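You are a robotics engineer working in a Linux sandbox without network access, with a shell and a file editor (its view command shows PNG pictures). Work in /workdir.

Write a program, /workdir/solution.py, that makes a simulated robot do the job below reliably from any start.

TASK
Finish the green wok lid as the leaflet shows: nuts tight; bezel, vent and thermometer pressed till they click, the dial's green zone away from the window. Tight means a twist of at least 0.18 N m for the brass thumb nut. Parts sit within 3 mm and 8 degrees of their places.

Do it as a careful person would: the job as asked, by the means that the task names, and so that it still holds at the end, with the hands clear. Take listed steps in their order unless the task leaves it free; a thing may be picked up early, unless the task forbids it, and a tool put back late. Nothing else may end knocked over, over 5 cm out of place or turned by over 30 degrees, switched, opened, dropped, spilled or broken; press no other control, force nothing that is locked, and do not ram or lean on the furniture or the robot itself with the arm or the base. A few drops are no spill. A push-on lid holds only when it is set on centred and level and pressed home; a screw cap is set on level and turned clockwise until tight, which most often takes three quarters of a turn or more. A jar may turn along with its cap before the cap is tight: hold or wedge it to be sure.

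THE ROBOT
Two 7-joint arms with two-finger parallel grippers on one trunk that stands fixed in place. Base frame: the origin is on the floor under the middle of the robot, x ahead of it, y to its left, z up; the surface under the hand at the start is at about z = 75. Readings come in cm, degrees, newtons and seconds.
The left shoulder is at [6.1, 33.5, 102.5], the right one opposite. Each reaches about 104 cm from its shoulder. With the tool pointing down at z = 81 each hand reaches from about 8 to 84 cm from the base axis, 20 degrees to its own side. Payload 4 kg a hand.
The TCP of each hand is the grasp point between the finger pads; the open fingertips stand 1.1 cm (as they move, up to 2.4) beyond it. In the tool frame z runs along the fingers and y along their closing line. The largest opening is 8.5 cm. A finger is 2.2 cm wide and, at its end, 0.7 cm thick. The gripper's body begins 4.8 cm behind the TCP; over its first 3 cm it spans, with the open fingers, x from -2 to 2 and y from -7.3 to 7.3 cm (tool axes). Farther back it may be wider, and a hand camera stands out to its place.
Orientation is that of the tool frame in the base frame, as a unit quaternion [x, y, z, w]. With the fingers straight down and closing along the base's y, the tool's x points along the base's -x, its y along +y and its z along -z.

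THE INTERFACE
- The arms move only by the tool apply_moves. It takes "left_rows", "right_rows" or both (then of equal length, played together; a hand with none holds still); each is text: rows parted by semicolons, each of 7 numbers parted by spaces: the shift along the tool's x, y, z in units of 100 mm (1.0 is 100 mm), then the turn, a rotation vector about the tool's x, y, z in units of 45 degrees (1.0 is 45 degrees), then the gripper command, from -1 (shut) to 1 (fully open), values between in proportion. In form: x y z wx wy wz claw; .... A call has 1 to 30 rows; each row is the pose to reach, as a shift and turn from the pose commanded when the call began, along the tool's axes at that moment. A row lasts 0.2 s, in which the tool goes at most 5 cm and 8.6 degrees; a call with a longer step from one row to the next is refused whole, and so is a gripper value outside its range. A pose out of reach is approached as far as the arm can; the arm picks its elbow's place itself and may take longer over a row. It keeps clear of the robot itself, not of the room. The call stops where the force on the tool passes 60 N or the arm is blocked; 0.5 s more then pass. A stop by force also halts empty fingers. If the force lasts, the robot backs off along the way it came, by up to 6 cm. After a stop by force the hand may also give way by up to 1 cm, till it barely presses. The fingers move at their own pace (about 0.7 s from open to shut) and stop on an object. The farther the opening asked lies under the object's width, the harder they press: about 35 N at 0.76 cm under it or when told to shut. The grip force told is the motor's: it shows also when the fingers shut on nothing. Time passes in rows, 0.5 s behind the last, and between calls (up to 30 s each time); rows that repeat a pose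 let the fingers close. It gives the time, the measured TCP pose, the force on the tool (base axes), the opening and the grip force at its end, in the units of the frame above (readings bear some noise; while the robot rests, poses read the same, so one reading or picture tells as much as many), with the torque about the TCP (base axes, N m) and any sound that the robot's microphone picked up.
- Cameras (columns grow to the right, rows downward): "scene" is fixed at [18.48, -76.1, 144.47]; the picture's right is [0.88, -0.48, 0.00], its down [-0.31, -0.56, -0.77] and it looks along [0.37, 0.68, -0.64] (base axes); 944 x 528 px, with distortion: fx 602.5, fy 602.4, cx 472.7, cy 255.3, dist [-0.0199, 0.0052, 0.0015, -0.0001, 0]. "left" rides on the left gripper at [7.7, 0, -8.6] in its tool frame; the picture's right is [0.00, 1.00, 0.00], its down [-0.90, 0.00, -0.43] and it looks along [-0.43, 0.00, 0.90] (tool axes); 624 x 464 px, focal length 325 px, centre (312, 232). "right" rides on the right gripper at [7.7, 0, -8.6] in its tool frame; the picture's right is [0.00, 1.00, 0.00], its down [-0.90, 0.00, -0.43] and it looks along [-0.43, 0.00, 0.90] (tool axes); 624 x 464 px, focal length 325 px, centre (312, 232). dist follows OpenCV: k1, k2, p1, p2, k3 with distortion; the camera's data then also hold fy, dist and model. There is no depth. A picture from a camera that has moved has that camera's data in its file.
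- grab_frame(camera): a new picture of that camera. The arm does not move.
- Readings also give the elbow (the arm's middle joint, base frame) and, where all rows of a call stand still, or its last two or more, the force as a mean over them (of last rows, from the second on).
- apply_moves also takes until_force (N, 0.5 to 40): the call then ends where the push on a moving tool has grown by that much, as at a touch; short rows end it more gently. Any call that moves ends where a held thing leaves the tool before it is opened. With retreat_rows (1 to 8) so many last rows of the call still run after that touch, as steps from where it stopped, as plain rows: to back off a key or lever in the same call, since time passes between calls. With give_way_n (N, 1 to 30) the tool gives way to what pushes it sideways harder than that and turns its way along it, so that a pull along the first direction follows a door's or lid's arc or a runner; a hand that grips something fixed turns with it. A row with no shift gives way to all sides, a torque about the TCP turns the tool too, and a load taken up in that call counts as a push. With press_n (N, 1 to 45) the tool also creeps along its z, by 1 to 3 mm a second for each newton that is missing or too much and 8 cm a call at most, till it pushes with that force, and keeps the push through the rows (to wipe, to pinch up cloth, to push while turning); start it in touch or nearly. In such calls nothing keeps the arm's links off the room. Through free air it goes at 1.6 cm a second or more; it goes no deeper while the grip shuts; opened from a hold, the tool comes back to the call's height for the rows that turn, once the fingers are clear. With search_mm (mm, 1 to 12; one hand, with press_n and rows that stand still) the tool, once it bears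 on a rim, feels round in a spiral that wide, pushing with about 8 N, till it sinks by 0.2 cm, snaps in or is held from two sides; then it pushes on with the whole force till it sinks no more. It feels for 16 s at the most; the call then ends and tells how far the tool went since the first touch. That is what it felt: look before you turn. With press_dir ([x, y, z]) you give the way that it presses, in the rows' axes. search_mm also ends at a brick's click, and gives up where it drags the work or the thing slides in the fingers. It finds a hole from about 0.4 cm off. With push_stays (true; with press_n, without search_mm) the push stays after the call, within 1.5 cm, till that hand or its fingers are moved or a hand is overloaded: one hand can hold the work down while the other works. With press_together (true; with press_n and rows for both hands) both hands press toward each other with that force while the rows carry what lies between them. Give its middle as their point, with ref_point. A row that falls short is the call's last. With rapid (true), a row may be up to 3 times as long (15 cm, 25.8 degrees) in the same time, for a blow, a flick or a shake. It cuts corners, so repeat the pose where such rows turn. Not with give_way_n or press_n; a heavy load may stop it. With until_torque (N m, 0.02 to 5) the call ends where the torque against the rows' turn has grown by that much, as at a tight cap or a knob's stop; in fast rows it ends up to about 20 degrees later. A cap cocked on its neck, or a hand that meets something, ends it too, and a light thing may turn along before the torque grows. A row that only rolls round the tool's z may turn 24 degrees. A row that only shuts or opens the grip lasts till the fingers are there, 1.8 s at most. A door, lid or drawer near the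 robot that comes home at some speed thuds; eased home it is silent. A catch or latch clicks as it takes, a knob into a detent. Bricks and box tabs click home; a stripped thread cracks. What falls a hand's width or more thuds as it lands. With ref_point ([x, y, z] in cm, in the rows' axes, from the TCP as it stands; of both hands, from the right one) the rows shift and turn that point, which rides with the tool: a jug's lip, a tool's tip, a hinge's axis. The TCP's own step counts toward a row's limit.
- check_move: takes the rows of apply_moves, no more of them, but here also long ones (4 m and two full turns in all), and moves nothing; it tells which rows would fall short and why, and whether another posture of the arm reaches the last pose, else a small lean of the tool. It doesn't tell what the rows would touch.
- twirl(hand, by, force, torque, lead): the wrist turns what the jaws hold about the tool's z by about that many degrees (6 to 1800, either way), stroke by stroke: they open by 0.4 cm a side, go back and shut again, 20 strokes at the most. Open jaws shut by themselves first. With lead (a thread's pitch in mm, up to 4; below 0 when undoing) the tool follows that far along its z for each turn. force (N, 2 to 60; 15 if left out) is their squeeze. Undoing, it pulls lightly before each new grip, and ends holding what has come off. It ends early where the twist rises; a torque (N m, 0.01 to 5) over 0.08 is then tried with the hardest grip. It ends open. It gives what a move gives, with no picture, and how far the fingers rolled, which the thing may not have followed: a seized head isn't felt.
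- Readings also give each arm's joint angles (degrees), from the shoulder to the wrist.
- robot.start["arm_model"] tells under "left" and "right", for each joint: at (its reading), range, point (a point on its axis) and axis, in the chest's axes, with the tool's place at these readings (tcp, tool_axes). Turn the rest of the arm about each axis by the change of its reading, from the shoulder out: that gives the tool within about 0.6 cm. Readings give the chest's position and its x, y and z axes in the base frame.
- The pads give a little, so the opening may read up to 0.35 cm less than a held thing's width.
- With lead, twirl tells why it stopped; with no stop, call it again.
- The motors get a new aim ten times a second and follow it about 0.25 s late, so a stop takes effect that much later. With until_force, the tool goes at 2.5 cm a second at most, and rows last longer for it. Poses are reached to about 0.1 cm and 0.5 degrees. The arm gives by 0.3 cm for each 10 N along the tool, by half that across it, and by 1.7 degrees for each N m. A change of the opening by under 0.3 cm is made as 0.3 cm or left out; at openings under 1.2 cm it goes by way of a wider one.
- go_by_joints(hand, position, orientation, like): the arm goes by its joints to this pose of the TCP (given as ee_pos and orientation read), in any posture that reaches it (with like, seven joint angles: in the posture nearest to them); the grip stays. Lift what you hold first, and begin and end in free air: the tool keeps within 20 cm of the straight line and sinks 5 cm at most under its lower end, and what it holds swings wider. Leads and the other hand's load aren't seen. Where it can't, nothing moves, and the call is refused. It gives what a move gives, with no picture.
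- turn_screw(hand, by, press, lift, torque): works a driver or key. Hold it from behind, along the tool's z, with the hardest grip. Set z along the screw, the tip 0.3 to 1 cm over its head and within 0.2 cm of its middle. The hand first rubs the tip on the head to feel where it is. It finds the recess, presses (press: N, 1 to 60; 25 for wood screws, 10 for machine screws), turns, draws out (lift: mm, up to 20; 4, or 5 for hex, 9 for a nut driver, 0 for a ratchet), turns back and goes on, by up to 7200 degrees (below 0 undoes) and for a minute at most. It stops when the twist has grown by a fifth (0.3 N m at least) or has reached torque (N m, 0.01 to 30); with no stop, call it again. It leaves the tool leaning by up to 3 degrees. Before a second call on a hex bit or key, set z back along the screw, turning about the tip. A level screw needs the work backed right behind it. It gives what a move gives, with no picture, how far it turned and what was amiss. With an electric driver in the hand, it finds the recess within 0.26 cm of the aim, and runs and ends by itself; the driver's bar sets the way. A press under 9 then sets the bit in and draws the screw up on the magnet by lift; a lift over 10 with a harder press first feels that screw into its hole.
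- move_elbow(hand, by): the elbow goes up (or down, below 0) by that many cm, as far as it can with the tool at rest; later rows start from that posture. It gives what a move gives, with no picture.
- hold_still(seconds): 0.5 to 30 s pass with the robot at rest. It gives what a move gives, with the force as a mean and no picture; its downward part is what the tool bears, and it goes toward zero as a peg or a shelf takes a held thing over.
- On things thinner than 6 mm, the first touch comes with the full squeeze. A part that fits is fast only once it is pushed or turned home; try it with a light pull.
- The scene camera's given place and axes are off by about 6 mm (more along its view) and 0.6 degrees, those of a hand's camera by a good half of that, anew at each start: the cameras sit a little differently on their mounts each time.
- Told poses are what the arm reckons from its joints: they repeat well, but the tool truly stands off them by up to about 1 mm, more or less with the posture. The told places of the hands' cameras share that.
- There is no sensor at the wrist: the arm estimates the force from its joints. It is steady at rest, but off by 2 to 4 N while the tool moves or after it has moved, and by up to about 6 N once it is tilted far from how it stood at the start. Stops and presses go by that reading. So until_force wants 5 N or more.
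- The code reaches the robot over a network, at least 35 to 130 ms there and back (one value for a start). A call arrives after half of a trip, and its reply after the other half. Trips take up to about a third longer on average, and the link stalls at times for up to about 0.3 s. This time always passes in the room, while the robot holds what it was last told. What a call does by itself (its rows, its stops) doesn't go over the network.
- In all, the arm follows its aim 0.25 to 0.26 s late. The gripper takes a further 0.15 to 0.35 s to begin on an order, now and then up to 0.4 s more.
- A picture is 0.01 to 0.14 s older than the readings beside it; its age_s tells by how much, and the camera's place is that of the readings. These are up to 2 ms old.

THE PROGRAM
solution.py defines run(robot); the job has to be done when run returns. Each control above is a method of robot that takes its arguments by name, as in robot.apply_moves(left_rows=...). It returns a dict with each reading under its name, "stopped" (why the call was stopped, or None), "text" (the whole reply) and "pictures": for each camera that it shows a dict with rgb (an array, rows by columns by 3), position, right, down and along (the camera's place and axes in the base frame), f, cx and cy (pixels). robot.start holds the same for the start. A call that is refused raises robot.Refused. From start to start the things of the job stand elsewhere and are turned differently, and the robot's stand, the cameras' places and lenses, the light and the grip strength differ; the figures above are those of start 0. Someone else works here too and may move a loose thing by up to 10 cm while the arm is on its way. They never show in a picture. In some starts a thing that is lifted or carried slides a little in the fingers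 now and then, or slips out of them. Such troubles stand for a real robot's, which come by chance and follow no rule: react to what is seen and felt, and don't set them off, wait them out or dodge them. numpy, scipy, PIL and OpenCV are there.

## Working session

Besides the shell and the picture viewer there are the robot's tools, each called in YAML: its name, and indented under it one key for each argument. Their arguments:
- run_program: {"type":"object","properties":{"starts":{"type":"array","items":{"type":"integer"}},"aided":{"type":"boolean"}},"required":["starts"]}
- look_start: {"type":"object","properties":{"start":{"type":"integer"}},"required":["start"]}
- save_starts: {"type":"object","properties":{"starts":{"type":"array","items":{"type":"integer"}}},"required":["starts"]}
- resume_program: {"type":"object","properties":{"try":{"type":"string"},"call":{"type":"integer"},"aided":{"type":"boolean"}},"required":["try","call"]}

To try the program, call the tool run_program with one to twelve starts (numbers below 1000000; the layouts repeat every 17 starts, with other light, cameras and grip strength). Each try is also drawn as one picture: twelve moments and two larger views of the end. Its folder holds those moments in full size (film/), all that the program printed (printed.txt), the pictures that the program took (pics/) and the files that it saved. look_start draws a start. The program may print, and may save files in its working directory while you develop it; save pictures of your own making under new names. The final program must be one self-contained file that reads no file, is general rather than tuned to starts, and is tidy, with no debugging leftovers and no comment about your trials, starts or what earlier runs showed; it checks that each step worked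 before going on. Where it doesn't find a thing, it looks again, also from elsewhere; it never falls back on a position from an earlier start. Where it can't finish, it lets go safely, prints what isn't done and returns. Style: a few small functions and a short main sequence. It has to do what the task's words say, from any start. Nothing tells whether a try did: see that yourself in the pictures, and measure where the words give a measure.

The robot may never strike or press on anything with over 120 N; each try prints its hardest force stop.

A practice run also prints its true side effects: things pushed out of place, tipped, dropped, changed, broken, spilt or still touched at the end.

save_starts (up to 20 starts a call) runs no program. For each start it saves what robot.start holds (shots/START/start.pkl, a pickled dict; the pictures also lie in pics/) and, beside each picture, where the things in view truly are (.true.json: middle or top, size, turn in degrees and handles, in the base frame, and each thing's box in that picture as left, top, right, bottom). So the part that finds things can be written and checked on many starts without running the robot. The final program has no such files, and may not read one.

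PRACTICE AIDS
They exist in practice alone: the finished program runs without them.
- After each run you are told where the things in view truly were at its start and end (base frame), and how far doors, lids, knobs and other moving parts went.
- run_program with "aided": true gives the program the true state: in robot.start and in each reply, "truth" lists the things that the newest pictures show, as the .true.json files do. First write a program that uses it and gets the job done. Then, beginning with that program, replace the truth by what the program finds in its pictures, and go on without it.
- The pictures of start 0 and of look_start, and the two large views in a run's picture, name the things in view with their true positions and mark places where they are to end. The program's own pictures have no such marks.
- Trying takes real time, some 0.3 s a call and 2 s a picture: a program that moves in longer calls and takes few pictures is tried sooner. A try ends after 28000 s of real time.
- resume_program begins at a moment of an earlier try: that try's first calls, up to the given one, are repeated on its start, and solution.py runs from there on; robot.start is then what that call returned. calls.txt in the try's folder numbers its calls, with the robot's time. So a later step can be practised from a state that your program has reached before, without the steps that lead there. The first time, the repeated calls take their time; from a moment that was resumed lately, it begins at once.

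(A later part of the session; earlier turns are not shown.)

View /workdir/v/a.png

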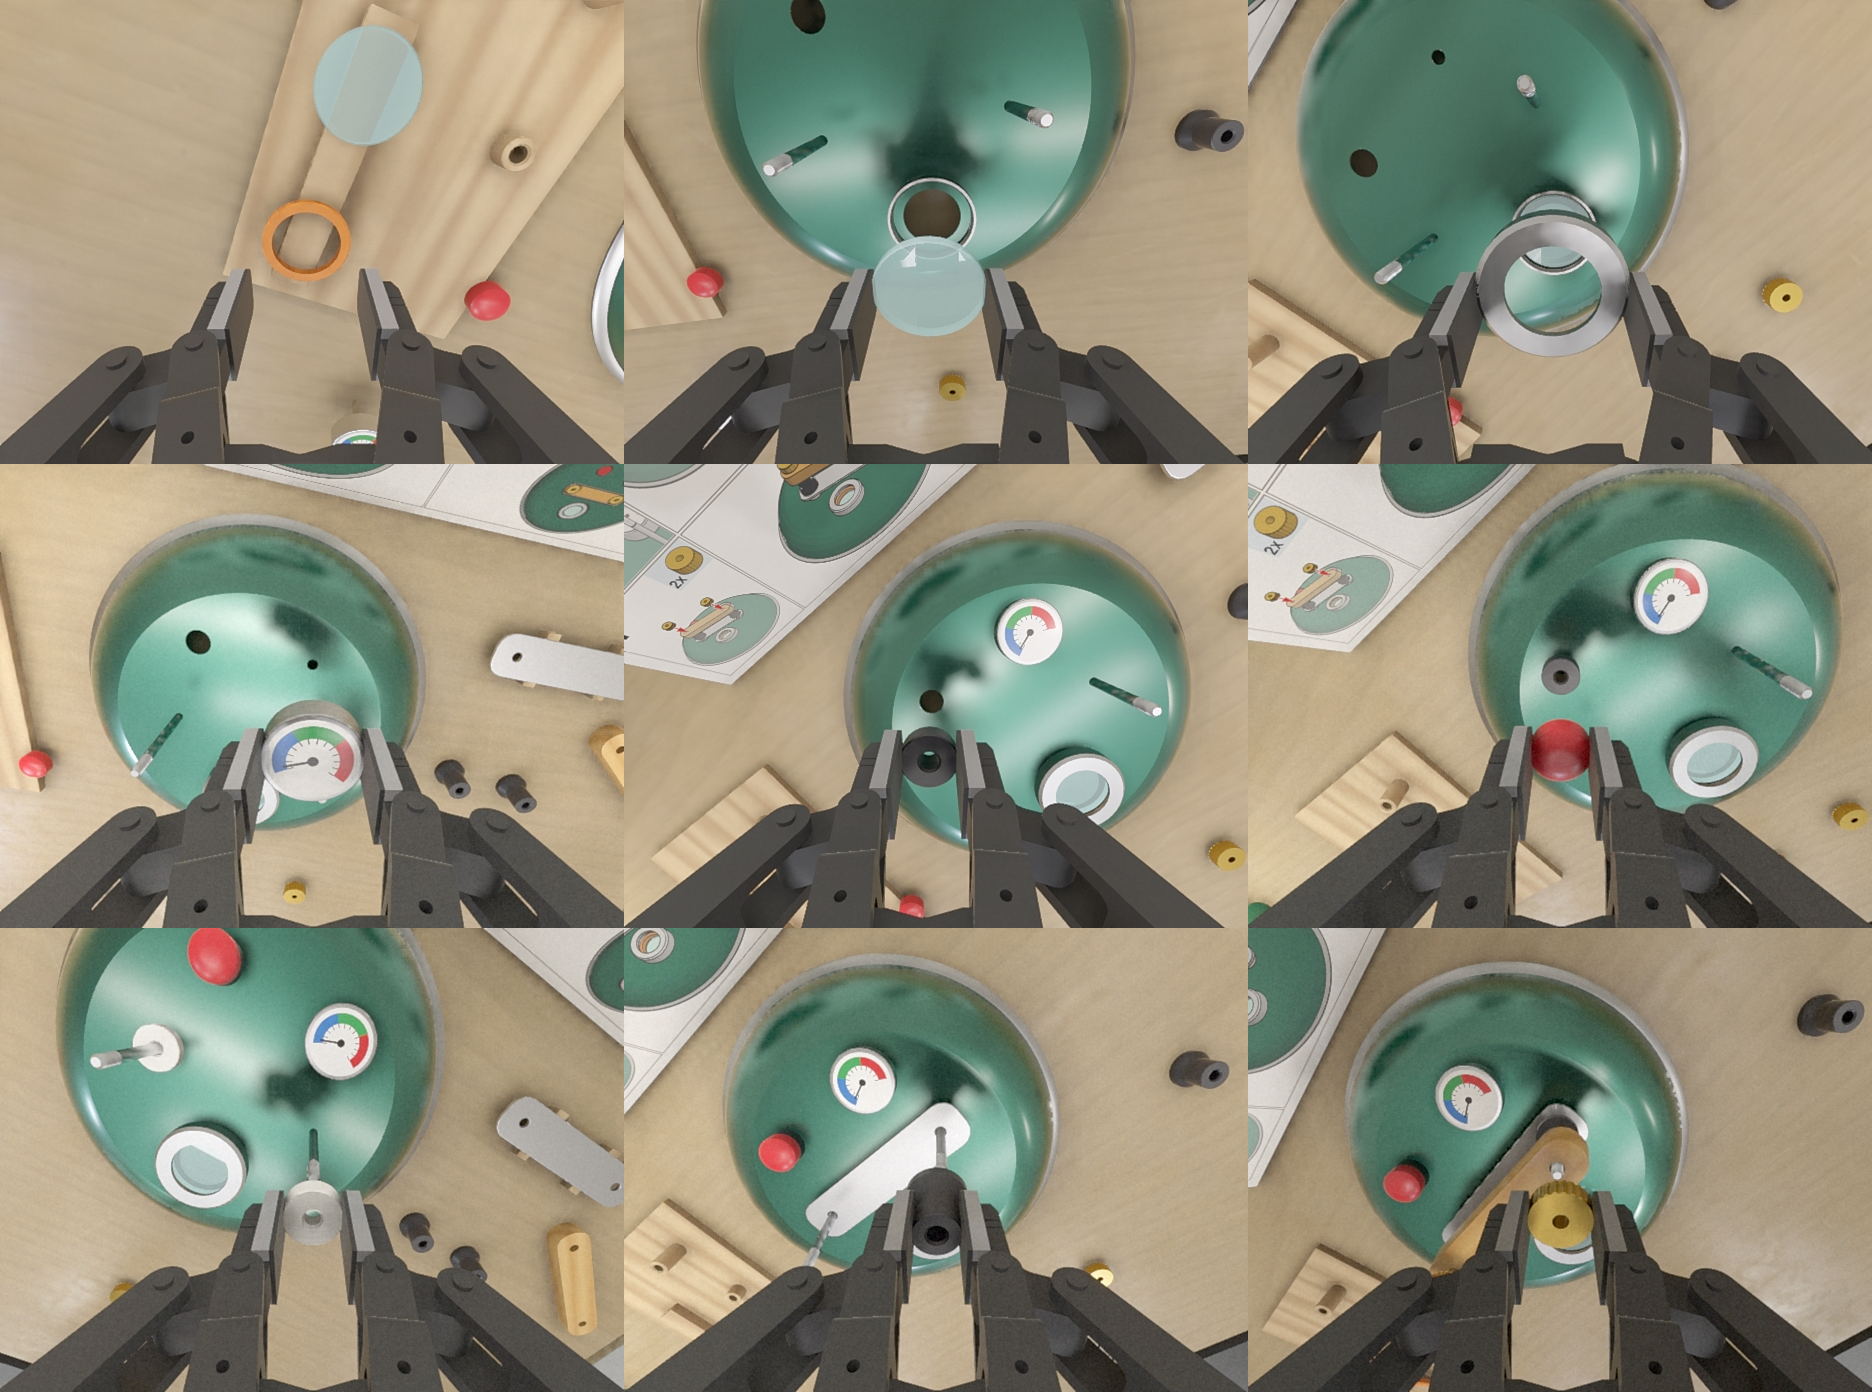

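```bash
cd /workdir && ls && cat build.sh && wc -l src/*.py dev/*.py
```

```text
__pycache__
build.sh
dev
lg
pics
runs
shots
solution.py
src
start0
v
#!/bin/bash
# build.sh [dev files...] : without arguments builds the final program
cd /workdir
if [ $# -eq 0 ]; then cat src/[a-z]_*.py | grep -v '#D$' > solution.py; else cat src/[a-z]_*.py "$@" > solution.py; fi
python3 -m py_compile solution.py && wc -l solution.py
   83 src/a_geom.py
  191 src/b_shapes.py
  157 src/c_camera.py
   51 src/d_room.py
  141 src/e_arm.py
  110 src/f_plan.py
   43 dev/base0.py
   53 dev/base1.py
   16 dev/fing.py
   61 dev/fing2.py
   27 dev/geo.py
   37 dev/head.py
   36 dev/lib.py
   86 dev/lidba.py
   18 dev/lidba2.py
   32 dev/lidba3.py
  103 dev/mech.py
   12 dev/side.py
 1257 total
```

```bash
cd /workdir && cat src/a_geom.py src/b_shapes.py
```

```text
"""Assembles the green wok lid in the order of its leaflet.

Parts are found by colour and then measured by fitting their outlines to the hand cameras' pictures. Each one is
gripped, measured again in the fingers, set on its place by sight and feel, and checked before the next is fetched.
Lengths are in cm, angles in degrees, poses are 4 x 4 matrices in the base frame.
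"""
import functools
import itertools
from dataclasses import dataclass, field

import cv2
import numpy as np
from scipy.spatial.transform import Rotation

UP = np.array([0.0, 0.0, 1.0])


class Setback(Exception):
    """A step did not work out; it may be tried again."""


# ---------------------------------------------------------------- geometry

def turn(axis, degrees):
    return Rotation.from_rotvec(np.radians(degrees) * unit(np.asarray(axis, float))).as_matrix()


def pose(position=(0, 0, 0), axes=None):
    result = np.eye(4)
    result[:3, 3] = position
    if axes is not None:
        result[:3, :3] = axes
    return result


def shifted(start, by):
    return pose(by) @ start


def inverse(transform):
    return np.linalg.inv(transform)


def apply(transform, points):
    return np.asarray(points, float) @ transform[:3, :3].T + transform[:3, 3]


def unit(vectors):
    return vectors / np.maximum(np.linalg.norm(vectors, axis=-1, keepdims=True), 1e-9)


def angle_between(a, b):
    return np.degrees(np.arccos(np.clip(np.sum(unit(a) * unit(b), axis=-1), -1, 1)))


def heading(vector):
    return np.degrees(np.arctan2(vector[1], vector[0]))


def wrapped(degrees):
    return (degrees + 180) % 360 - 180


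def distance(a, b):
    """Level distance between two poses."""
    return np.linalg.norm(a[:2, 3] - b[:2, 3])


def levelled(transform):
    """The pose with its z turned straight up by the shortest way."""
    axis = transform[:3, 2]
    hinge = np.cross(axis, UP) if np.hypot(*axis[:2]) > 1e-6 else transform[:3, 0]
    return pose(transform[:3, 3], turn(hinge, angle_between(axis, UP)) @ transform[:3, :3])


def tool_axes(yaw, pitch=0.0):
    """Fingers down; yaw 180 has the camera ahead, and a positive pitch leans the fingertips toward the camera."""
    return turn(UP, yaw) @ np.diag([-1.0, 1.0, -1.0]) @ turn([0, 1, 0], pitch)


def tool_yaw(tool):
    return heading(tool[:3, 1]) - 90


# ---------------------------------------------------------------- shapes

def ring_edges(centre, radius, count, contrast=0):
    """Rows of point, tangent and contrast (1: brighter inside, -1: darker inside, 0: either) round a level circle."""
    a = np.linspace(0, 2 * np.pi, count, endpoint=False)
    out = np.c_[np.cos(a), np.sin(a), np.zeros(count)]
    return np.c_[centre + radius * out, np.cross(UP, out), np.full(count, contrast)]


def line_edges(a, b, count, contrast=0):
    return np.c_[np.linspace(a, b, count), np.tile(np.subtract(b, a), (count, 1)), np.full(count, contrast)]


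def moved_edges(transform, edges):
    return np.c_[apply(transform, edges[:, :3]), edges[:, 3:6] @ transform[:3, :3].T, edges[:, 6]]


class Solid:
    """A profile of (radius, height) points swept round the z axis, or round a rectangular core for a long part."""
    CELL = 0.02

    def __init__(self, profile, core=(0, 0), marks=None):
        self.profile, self.core = np.array(profile, float), np.array(core, float)
        self.marks = np.zeros((0, 7)) if marks is None else marks
        self.radius, self.height = self.profile.max(axis=0)
        self.span = np.linalg.norm(self.core) + self.radius
        self.members = [(self, pose())]
        self.sides = np.roll(self.profile, -1, axis=0) - self.profile
        self.normals = unit(self.sides[:, ::-1] * [1, -1])
        self.section = np.zeros((int(self.height / self.CELL) + 3, int(self.radius / self.CELL) + 3), np.uint8)
        cv2.fillPoly(self.section, [np.round(self.profile / self.CELL + [0, 1]).astype(np.int32)], 1)
        self.out = ring_edges(0, 1, int(np.clip(20 * self.radius, 16, 80)))[:, :3]
        self.spine = np.sign(np.round(self.out, 6)) * np.append(self.core, 0)
        for out in (1, 0, 0), (0, 1, 0), (-1, 0, 0), (0, -1, 0):
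            flank = np.cross(UP, out) * np.append(self.core, 0)
            flank = np.linspace(-flank, flank, int(3 * np.linalg.norm(flank)) + 2)[1:-1] + out * np.append(self.core, 0)
            self.spine, self.out = np.vstack([self.spine, flank]), np.vstack([self.out, np.tile(out, (len(flank), 1))])
        self.rings = self.spine + self.profile[:, :1, None] * self.out + self.profile[:, 1:, None] * UP

    def contains(self, points):
        radius = np.linalg.norm(np.maximum(np.abs(points[..., :2]) - self.core, 0), axis=-1)
        rows = np.clip(np.round(points[..., 2] / self.CELL + 1), 0, self.section.shape[0] - 1).astype(int)
        columns = np.minimum(np.round(radius / self.CELL), self.section.shape[1] - 1).astype(int)
        return self.section[rows, columns] > 0

    def hides(self, points, eye):
        rays = unit(eye - points) + 1e-9
        half = self.core + self.radius
        near, far = np.sort([(np.r_[-half, 0] - points) / rays, (np.r_[half, self.height] - points) / rays], axis=0)
        enter, leave = np.maximum(near.max(axis=1), 0.07), far.min(axis=1)
        hidden = enter < leave
        steps = enter[hidden, None] + (leave - enter)[hidden, None] * np.linspace(0, 1, 24) ** 1.5
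        hidden[hidden] = self.contains(points[hidden, None] + rays[hidden, None] * steps[..., None]).any(axis=1)
        return hidden

    def edges(self, eye):
        """The creases and outlines that are seen from a point."""
        faces = self.normals[:, :1, None] * self.out + self.normals[:, 1:, None] * UP
        before = np.roll(faces, 1, axis=0)
        seen, seen_before = [np.sum(f * (eye - self.rings), axis=2) > 0 for f in (faces, before)]
        crease = np.sum(faces * before, axis=2) < 0.88
        keep = ((seen != seen_before) | (seen & crease)) & (self.profile[:, :1] > 0)
        tangents = np.broadcast_to(np.cross(UP, self.out), self.rings.shape)
        found = [np.c_[self.rings[keep], tangents[keep], unit(faces + before)[keep]]]
        for corner, side, (out, up) in zip(self.profile, self.sides, self.normals):
            graze = (out * corner[0] - up * (eye[2] - corner[1])) / max(out * np.hypot(*eye[:2]), 1e-9)
            if abs(graze) < 0.97 and out > 0 and np.hypot(*side) > 0.2 and not self.core.any():
                along = corner + np.linspace(0.1, 0.9, int(np.hypot(*side) * 4) + 1)[:, None] * side
                for a in np.radians(heading(eye)) + np.array([1, -1]) * np.arccos(graze):
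                    plane = np.array([[np.cos(a), np.sin(a), 0], UP])
                    found.append(np.c_[along @ plane, np.tile(np.r_[side @ plane, [out, up] @ plane], (len(along), 1))])
        found = np.vstack(found)
        found = found[~self.hides(found[:, :3] + 0.04 * found[:, 6:], eye)]
        marks = self.marks if eye[2] > self.height else self.marks[:0]
        return np.vstack([np.c_[found[:, :6], np.zeros(len(found))], marks])


class Group:
    """Solids that stand together, each as a pair of shape and place."""

    def __init__(self, *members):
        self.members = [(solid, pose(place)) for solid, place in members]

    def hides(self, points, eye):
        return np.any([solid.hides(points - at[:3, 3], eye - at[:3, 3]) for solid, at in self.members], axis=0)

    def edges(self, eye):
        found = [moved_edges(at, solid.edges(eye - at[:3, 3])) for solid, at in self.members]
        owner = np.repeat(np.arange(len(found)), [len(edges) for edges in found])
        found = np.vstack(found)
        hidden = [solid.hides(found[:, :3] + 0.03 * UP - at[:3, 3], eye - at[:3, 3]) & (owner != index)
                  for index, (solid, at) in enumerate(self.members)]
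        return found[~np.any(hidden, axis=0)]


def block(length, width, height, corner=0.02):
    return Solid([(0, 0), (corner, 0), (corner, height), (0, height)], (length / 2 - corner, width / 2 - corner))


def tube(inner, outer, height):
    return Solid([(inner, 0), (outer, 0), (outer, height), (inner, height)])


def stud_holes(radius, height):
    return np.vstack([ring_edges([x, 0, height], radius, 24, -1) for x in (-STUD_X, STUD_X)])


def dial_marks(height):
    """The hub and the outlines of the three zones; the green one lies toward +y."""
    arcs = np.vstack([ring_edges([0, 0, height], 1.02, 48, 1), ring_edges([0, 0, height], 1.51, 60, -1)])
    arcs = arcs[arcs[:, 1] > -0.45 * np.hypot(arcs[:, 0], arcs[:, 1])]
    border = line_edges((1.1, 0, height), (1.43, 0, height), 5)
    borders = [moved_edges(pose(axes=turn(UP, angle)), border) for angle in (-30, 50, 130, 210)]
    return np.vstack([arcs, ring_edges([0, 0, height], 0.2, 12, -1), *borders])


STUD_X = 5.2
SHAPES = {
    'seal': Solid([(1.8, 0), (2.22, 0), (2.3, 0.08), (2.3, 0.42), (2.22, 0.5), (1.8, 0.5)]),
    'pane': Solid([(0, 0), (2.3, 0), (2.3, 0.5), (0, 0.5)]),
    'bezel': Solid([(2.68, 0), (3, 0), (3, 1), (2.8, 1.2), (1.85, 1.2), (1.85, 0.9), (2.68, 0.9)]),
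    'grommet': Solid([(0.38, 0), (0.65, 0), (0.78, 0.15), (0.78, 0.6), (1.2, 0.6), (1.2, 1.5), (0.48, 1.5), (0.38, 1.4)]),
    'valve': Solid([(0, 0), (0.23, 0), (0.33, 0.12), (0.33, 0.8), (1.2, 0.8), (1.2, 1.65), (0.8, 1.9), (0, 2)]),
    'thermometer': Solid([(0, 0), (0.1, 0), (0.3, 0.4), (0.3, 2.4), (2, 2.4), (1.98, 3.53), (1.8, 3.6), (0, 3.6)],
                         marks=dial_marks(3.6)),
    'washer': Solid([(0.33, 0.1), (0.42, 0), (1.3, 0), (1.3, 0.8), (0.42, 0.8), (0.33, 0.7)]),
    'shield': Solid([(0, 0), (1.4, 0), (1.4, 0.3), (0, 0.3)], (5.6, 0.3), stud_holes(0.36, 0.3)),
    'post': Solid([(0.33, 0), (1.35, 0), (1.35, 0.5), (0.95, 1.05), (0.95, 2.8), (0.44, 2.8), (0.33, 2.7)]),
    'bar': Solid([(0, 0), (1.3, 0), (1.3, 1.6), (0, 1.6)], (5.6, 0.1), stud_holes(0.36, 1.6)),
    'nut': Solid([(0.3, 0), (0.9, 0), (0.9, 0.3), (1.28, 0.3), (1.28, 1.3), (0.3, 1.3)]),
}

LID_TOP, STUD_TOP = 4.5, 11.0
WINDOW, VENT, DIAL_HOLE = (0, -5.6), (-4, 5.8), (3.6, 5.6)
DOME = Solid([(0, 0), (13.85, 0), (13.85, 0.4), (13.1, 0.5), (12.6, 2.2), (11.3, 3.7), (9.47, 4.5), (0, 4.5)], marks=np.vstack([
    ring_edges([*VENT, LID_TOP], 0.8, 28, -1), ring_edges([*DIAL_HOLE, LID_TOP], 0.35, 16, -1),
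    ring_edges([*WINDOW, LID_TOP], 1.78, 36)]))
COLLAR = tube(2.48, 2.66, 0.7)
STUD = Solid([(0, 0), (0.3, 0), (0.3, 6.38), (0.2, 6.5), (0, 6.5)])
LID = Group((DOME, (0, 0, 0)), (COLLAR, (*WINDOW, LID_TOP)), *[(STUD, (x, 0, LID_TOP)) for x in (-STUD_X, STUD_X)])
BOARD_TOP, RAIL_TOP, STAND_TOP = 0.8, 1.8, 1.2
BOARD = Group((block(23, 14.9, BOARD_TOP), (0, 0, 0)), (block(13.9, 2.2, 1), (-3.47, 3.8, BOARD_TOP)),
              (tube(0.42, 0.8, 1.1), (0.52, -3.95, BOARD_TOP)), (tube(0.42, 0.8, 2.4), (7.55, -3.8, BOARD_TOP)))
STAND = Group(*[(block(1.6, 5.6, STAND_TOP), (x, 0, -STAND_TOP)) for x in (-3, 3)])
LEAFLET = Group(*[(block(1, 42.5, 1.75 * (x + 1)), (x + 0.3, 0, 0)) for x in range(16)])


@dataclass
class Kind:
    """How a part is handled."""
    grip_height: float        # the middle of the band that the fingers take
    drop: float = 0.0         # it may be let go this far above its place
    push: float = 0.0         # N to make it click
    lean: float = 30.0        # the most that the tool may lean as it sets the part
    squeeze: float = 0.8      # the opening asked lies this far under its width


KINDS = {
    'seal': Kind(0.25, drop=0.8, squeeze=0.3),
    'pane': Kind(0.25, drop=0.5),
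    'bezel': Kind(0.5, push=25),
    'thermometer': Kind(2.95, push=25, lean=55),
    'grommet': Kind(1.05, push=25, lean=55),
    'valve': Kind(1.22, push=25, lean=55),
    'washer': Kind(0.4, drop=0.8),
    'shield': Kind(0.15, drop=1.2),
    'post': Kind(2.1, drop=0.5),
    'bar': Kind(0.8, drop=0.5),
    'nut': Kind(0.8, lean=0),
}


@dataclass
class Step:
    """A part's place on the lid, and the height at which it first meets what receives it."""
    name: str
    spot: tuple
    seat: float
    entry: float

    def on(self, lid):
        return lid @ pose([*self.spot, self.seat])


STUDS = [(-STUD_X, 0), (STUD_X, 0)]
STEPS = [Step('seal', WINDOW, 4.5, 5.2), Step('pane', WINDOW, 5.0, 5.2), Step('bezel', WINDOW, 4.6, 5.5),
         Step('thermometer', DIAL_HOLE, 2.1, 4.5), Step('grommet', VENT, 3.9, 4.5), Step('valve', VENT, 4.6, 5.4),
         *[Step('washer', stud, 4.5, STUD_TOP) for stud in STUDS], Step('shield', (0, 0), 5.3, STUD_TOP),
         *[Step('post', stud, 5.6, STUD_TOP) for stud in STUDS], Step('bar', (0, 0), 8.4, STUD_TOP),
         *[Step('nut', stud, 10.0, STUD_TOP) for stud in STUDS]]
```

```bash
cd /workdir && cat src/c_camera.py src/d_room.py
```

```text
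# ---------------------------------------------------------------- the gripper and its camera

MOUNT = pose([7.7, 0, -8.6], turn([0, 1, 0], -25.5) @ turn(UP, 90))
PAD_LENGTH, PAD_HALF_WIDTH, FULL_OPENING = 3.74, 1.1, 8.5


def fingertip(opening):
    """How far the fingertips stand beyond the TCP."""
    return np.interp(opening, [0, 2.44, 3.44, 4.64, 6.04, 7.3, 8.52], [2.4, 2.39, 2.32, 2.17, 1.88, 1.54, 1.1])


def finger_thickness(behind_tip):
    return np.interp(behind_tip, [0.6, 1.5, 3.7, 4.6, 7.0], [0.7, 1.45, 1.9, 3.1, 4.0])


def pad_edges(opening):
    """The edges of the finger pads and of the bright strips on their flanks, in the tool frame."""
    x, y, tip = PAD_HALF_WIDTH, opening / 2, fingertip(opening)
    inner, outer, root = y + 0.146, y + 0.66, tip - PAD_LENGTH
    one = np.vstack([line_edges((x, inner, tip - 0.6), (x, inner, root + 0.1), 14, 1),
                     line_edges((x, outer, root + 0.1), (x, outer, tip - 0.6), 14, 1),
                     line_edges((x, inner + 0.08, root), (x, outer - 0.08, root), 5, 1),
                     line_edges((-x, y, tip - 0.6), (-x, y, root + 0.3), 12),
                     line_edges((-0.55, y, tip), (0.55, y, tip), 6),
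                     line_edges((0.88, y + 0.1, tip - 0.03), (0.88, outer - 0.1, tip - 0.03), 4)])
    return np.vstack([one, one * [1, -1, 1, 1, -1, 1, -1]])


class View:
    """A picture of a hand camera, with the pose of its tool and the opening of its fingers."""

    def __init__(self, picture, tool, mount, opening):
        self.rgb = cv2.GaussianBlur(picture['rgb'].astype(np.float32), (0, 0), 0.6)
        self.focal, self.centre = picture['f'], np.array([picture['cx'], picture['cy']])
        self.tool, self.mount, self.opening = tool, mount, opening
        self.camera = tool @ mount
        self.eye, self.axes = self.camera[:3, 3], self.camera[:3, :3]

    def project(self, points):
        local = (points - self.eye) @ self.axes
        return self.centre + self.focal * local[..., :2] / np.maximum(local[..., 2:], 0.1)

    def point_at(self, pixels, height):
        """Where the rays through these pixels reach a height."""
        flat = (np.asarray(pixels, float) - self.centre) / self.focal
        rays = flat @ self.axes[:, :2].T + self.axes[:, 2]
        return self.eye + rays * (height - self.eye[2]) / np.minimum(rays[..., 2:], -0.05)

    def shows(self, points):
        """Which points lie in the picture and are not behind a finger."""
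        pixels = self.project(points)
        framed = np.all((pixels > 3) & (pixels < np.array(self.rgb.shape[1::-1]) - 4), axis=-1)
        eye = self.mount[:3, 3]
        rays = apply(inverse(self.tool), points) - eye
        planes = np.array([2.0, 1.5, 1.15, 0.6, 0, -0.6, -1.15])
        share = (planes - eye[0]) / np.minimum(rays[..., :1], -1e-6)
        behind_tip = fingertip(self.opening) - (eye[2] + share * rays[..., 2:])
        aside = np.abs(eye[1] + share * rays[..., 1:2]) - self.opening / 2
        blocked = (share < 1) & (behind_tip > np.where(planes > 1.2, PAD_LENGTH, -0.1))
        blocked &= (aside > np.where(share > 0.9, 0.15, -0.08)) & (aside < finger_thickness(behind_tip) + 0.1)
        return framed & ~blocked.any(axis=-1)

    def sample(self, image, pixels):
        pixels = pixels.astype(np.float32)
        return cv2.remap(image, pixels[..., 0], pixels[..., 1], cv2.INTER_CUBIC, borderMode=cv2.BORDER_REPLICATE)

    def trace(self, edges):
        """The pixels of edge points, and the edges' normals there."""
        pixels = self.project(edges[:, :3])
        along = unit(self.project(edges[:, :3] + 0.01 * unit(edges[:, 3:6])) - pixels)
        return pixels, along[:, ::-1] * [1, -1]

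    def steps_across(self, edges, reach):
        """For each edge point the offset in pixels to the clearest step nearby, its strength, and the normal."""
        pixels, normals = self.trace(edges)
        offsets = np.arange(-reach - 1, reach + 1.01, 0.5)
        colours = self.sample(self.rgb, pixels[:, None] + normals[:, None] * offsets[:, None])
        change, offsets = colours[:, 2:] - colours[:, :-2], offsets[1:-1]
        signed = np.maximum(0, 1.7 * edges[:, 6:] * change.mean(axis=2))
        strength = np.where(edges[:, 6:] == 0, np.linalg.norm(change, axis=2), signed)
        left, middle, right = strength[:, :-2], strength[:, 1:-1], strength[:, 2:]
        peaks = np.where((middle >= left) & (middle >= right), middle, 0)
        best = np.argmax(peaks * np.exp(-(offsets[1:-1] / reach) ** 2), axis=1)
        left, middle, right = (a[np.arange(len(best)), best] for a in (left, peaks, right))
        fine = np.clip(0.25 * (left - right) / np.minimum(left - 2 * middle + right, -1e-6), -0.5, 0.5)
        return offsets[1:-1][best] + fine, middle, normals


def unhidden(points, view, others):
    """Which points show in a view, past the other things, each a pair of shape and pose."""
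    seen = view.shows(points)
    for shape, where in others:
        seen &= ~shape.hides(apply(inverse(where), points + 0.05 * UP), apply(inverse(where), view.eye))
    return seen


def visible_edges(shape, where, view, others=()):
    edges = moved_edges(where, shape.edges(apply(inverse(where), view.eye)))
    return edges[unhidden(edges[:, :3], view, others)]


def fit(shape, guess, views, slack, reaches=(4, 3, 2, 2), basis=np.eye(3), start=None, others=()):
    """Lays a shape's edges on those of the pictures. Gives its pose and the share of its edges that were met.

    slack holds how far the pose may be off the guess: three shifts and three turns, along the basis' axes.
    """
    where = guess if start is None else start
    spread = np.kron(np.eye(2), basis) * np.r_[slack[:3], np.radians(slack[3:])]
    prior = np.linalg.inv(spread @ spread.T)
    met = 0.0
    for reach in reaches:
        pivot = where[:3, 3]
        gone = np.r_[pivot - guess[:3, 3], Rotation.from_matrix(where[:3, :3] @ guess[:3, :3].T).as_rotvec()]
        normal_matrix, pull, hits = prior.copy(), -prior @ gone, []
        for view in views:
            edges = visible_edges(shape, where, view, others)
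            if len(edges) < 8:
                continue
            offsets, strength, normals = view.steps_across(edges, reach)
            local = (edges[:, :3] - view.eye) @ view.axes
            depth = local[:, 2:]
            slope = np.c_[normals, -np.sum(normals * local[:, :2] / depth, axis=1)] * view.focal / depth @ view.axes.T
            jacobian = np.c_[slope, np.cross(edges[:, :3] - pivot, slope)]
            clear = strength ** 2 / (strength ** 2 + 12.0 ** 2)
            weights = clear / (1 + (offsets / (0.3 * reach)) ** 2)
            normal_matrix += jacobian.T @ (jacobian * weights[:, None])
            pull += jacobian.T @ (weights * offsets)
            hits.append(clear * np.exp(-offsets ** 2))
        if not hits:
            return where, 0.0
        step = np.linalg.solve(normal_matrix, pull)
        where = pose(pivot + step[:3], Rotation.from_rotvec(step[3:]).as_matrix() @ where[:3, :3])
        met = np.concatenate(hits).mean()
    return where, met


class Pads:
    def __init__(self, opening):
        self.lines = pad_edges(opening)

    def edges(self, eye):
        return self.lines


def calibrate(picture, opening):
    """How the camera really sits on the tool, from the fingers in its picture; and how well they were met."""
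    view, pads = View(picture, pose(), MOUNT, opening), Pads(opening)
    view.shows = lambda points: np.ones(len(points), bool)
    soft = cv2.GaussianBlur(view.rgb[..., 2], (0, 0), 1.5)
    shifts = np.array(list(itertools.product(np.arange(-1.3, 1.31, 0.1), repeat=3)))
    pixels, normals = view.project(pads.lines[:, :3] + shifts[:, None]), view.trace(pads.lines)[1]
    change = view.sample(soft, pixels + normals / 2) - view.sample(soft, pixels - normals / 2)
    score = np.minimum(np.where(pads.lines[:, 6] == 0, np.abs(change), pads.lines[:, 6] * change), 6).mean(axis=1)
    tool, met = fit(pads, pose(), [view], [0.5] * 3 + [0.3] * 3, (4, 3, 2, 2, 2), start=pose(shifts[score.argmax()]))
    return inverse(tool) @ MOUNT, met



# ---------------------------------------------------------------- room for the hand

def box_points(low, high, step):
    grid = np.stack(np.meshgrid(*[np.linspace(a, b, int((b - a) / step) + 2) for a, b in zip(low, high)]), -1)
    return grid[np.any((grid == low) | (grid == high), axis=-1)]


@functools.cache
def hand_points(opening):
    """Points all over the fingers, the gripper, the wrist and what is bolted to it, in the tool frame."""
    points = [box_points((-2.1, -6.4 - opening / 8, -7.8), (2.1, 6.4 + opening / 8, -4.7), 1.1),
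              box_points((-6.8, -4.3, -14), (4.3, 4.3, -7.8), 1.6), box_points((-4.5, -4.5, -31), (4.5, 4.5, -14), 4),
              box_points((4.3, -2.3, -13), (11.5, 2.3, -7.2), 1.6), box_points((4, -5, -18), (10, 5, -13), 4)]
    for behind in 0, 0.3, 0.6, 1, 1.5, 2.2, 3, 3.7, 4.6, 5.6, 6.6:
        across = np.linspace(-1, 1, 6) * (PAD_HALF_WIDTH if behind < 3.5 else 2)
        aside = opening / 2 + np.linspace(0, finger_thickness(behind), 3)
        points.append(list(itertools.product(across, [*aside, *-aside], [fingertip(opening) - behind])))
    return np.vstack(points)


class Relief:
    """How high things stand, on a grid over the table, once for each of four margins round them."""
    CELL, CORNER, SIZE = 0.1, np.array([10, -75]), np.array([1000, 1500])
    MARGINS = (0.15, 0.4, 0.8, 2.0)
    GAPS = np.array([0.1, 0.15, 0.2, 2.0])

    def __init__(self, table, things):
        self.table = table
        patches = []
        for shape, where in things:
            for solid, at in shape.members:
                rings = apply(where @ at, solid.rings)
                for band in np.concatenate([rings, np.roll(rings, 1, axis=0)], axis=1):
                    patches.append((band[:, 2].max(), cv2.convexHull(self.cells(band))))
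        layers = [np.full(self.SIZE[::-1], table, np.float32) for _ in self.MARGINS]
        for height, outline in sorted(patches, key=lambda patch: patch[0]):
            for layer, margin in zip(layers, self.MARGINS if height > table else ()):
                cv2.fillConvexPoly(layer, outline, height)
                cv2.polylines(layer, [outline], True, height, int(2 * margin / self.CELL))
        self.heights = np.dstack(layers)

    def cells(self, points):
        return np.clip(np.round((points[..., :2] - self.CORNER) / self.CELL), 0, self.SIZE - 1).astype(np.int32)

    def lift_needed(self, tools, points):
        """For each tool pose and margin, how much higher the tool would have to be for its points to be clear."""
        points = points @ tools[:, :3, :3].transpose(0, 2, 1) + tools[:, None, :3, 3]
        cells = self.cells(points)
        return (self.heights[cells[..., 1], cells[..., 0]] - points[..., 2:]).max(axis=1) + self.GAPS
```

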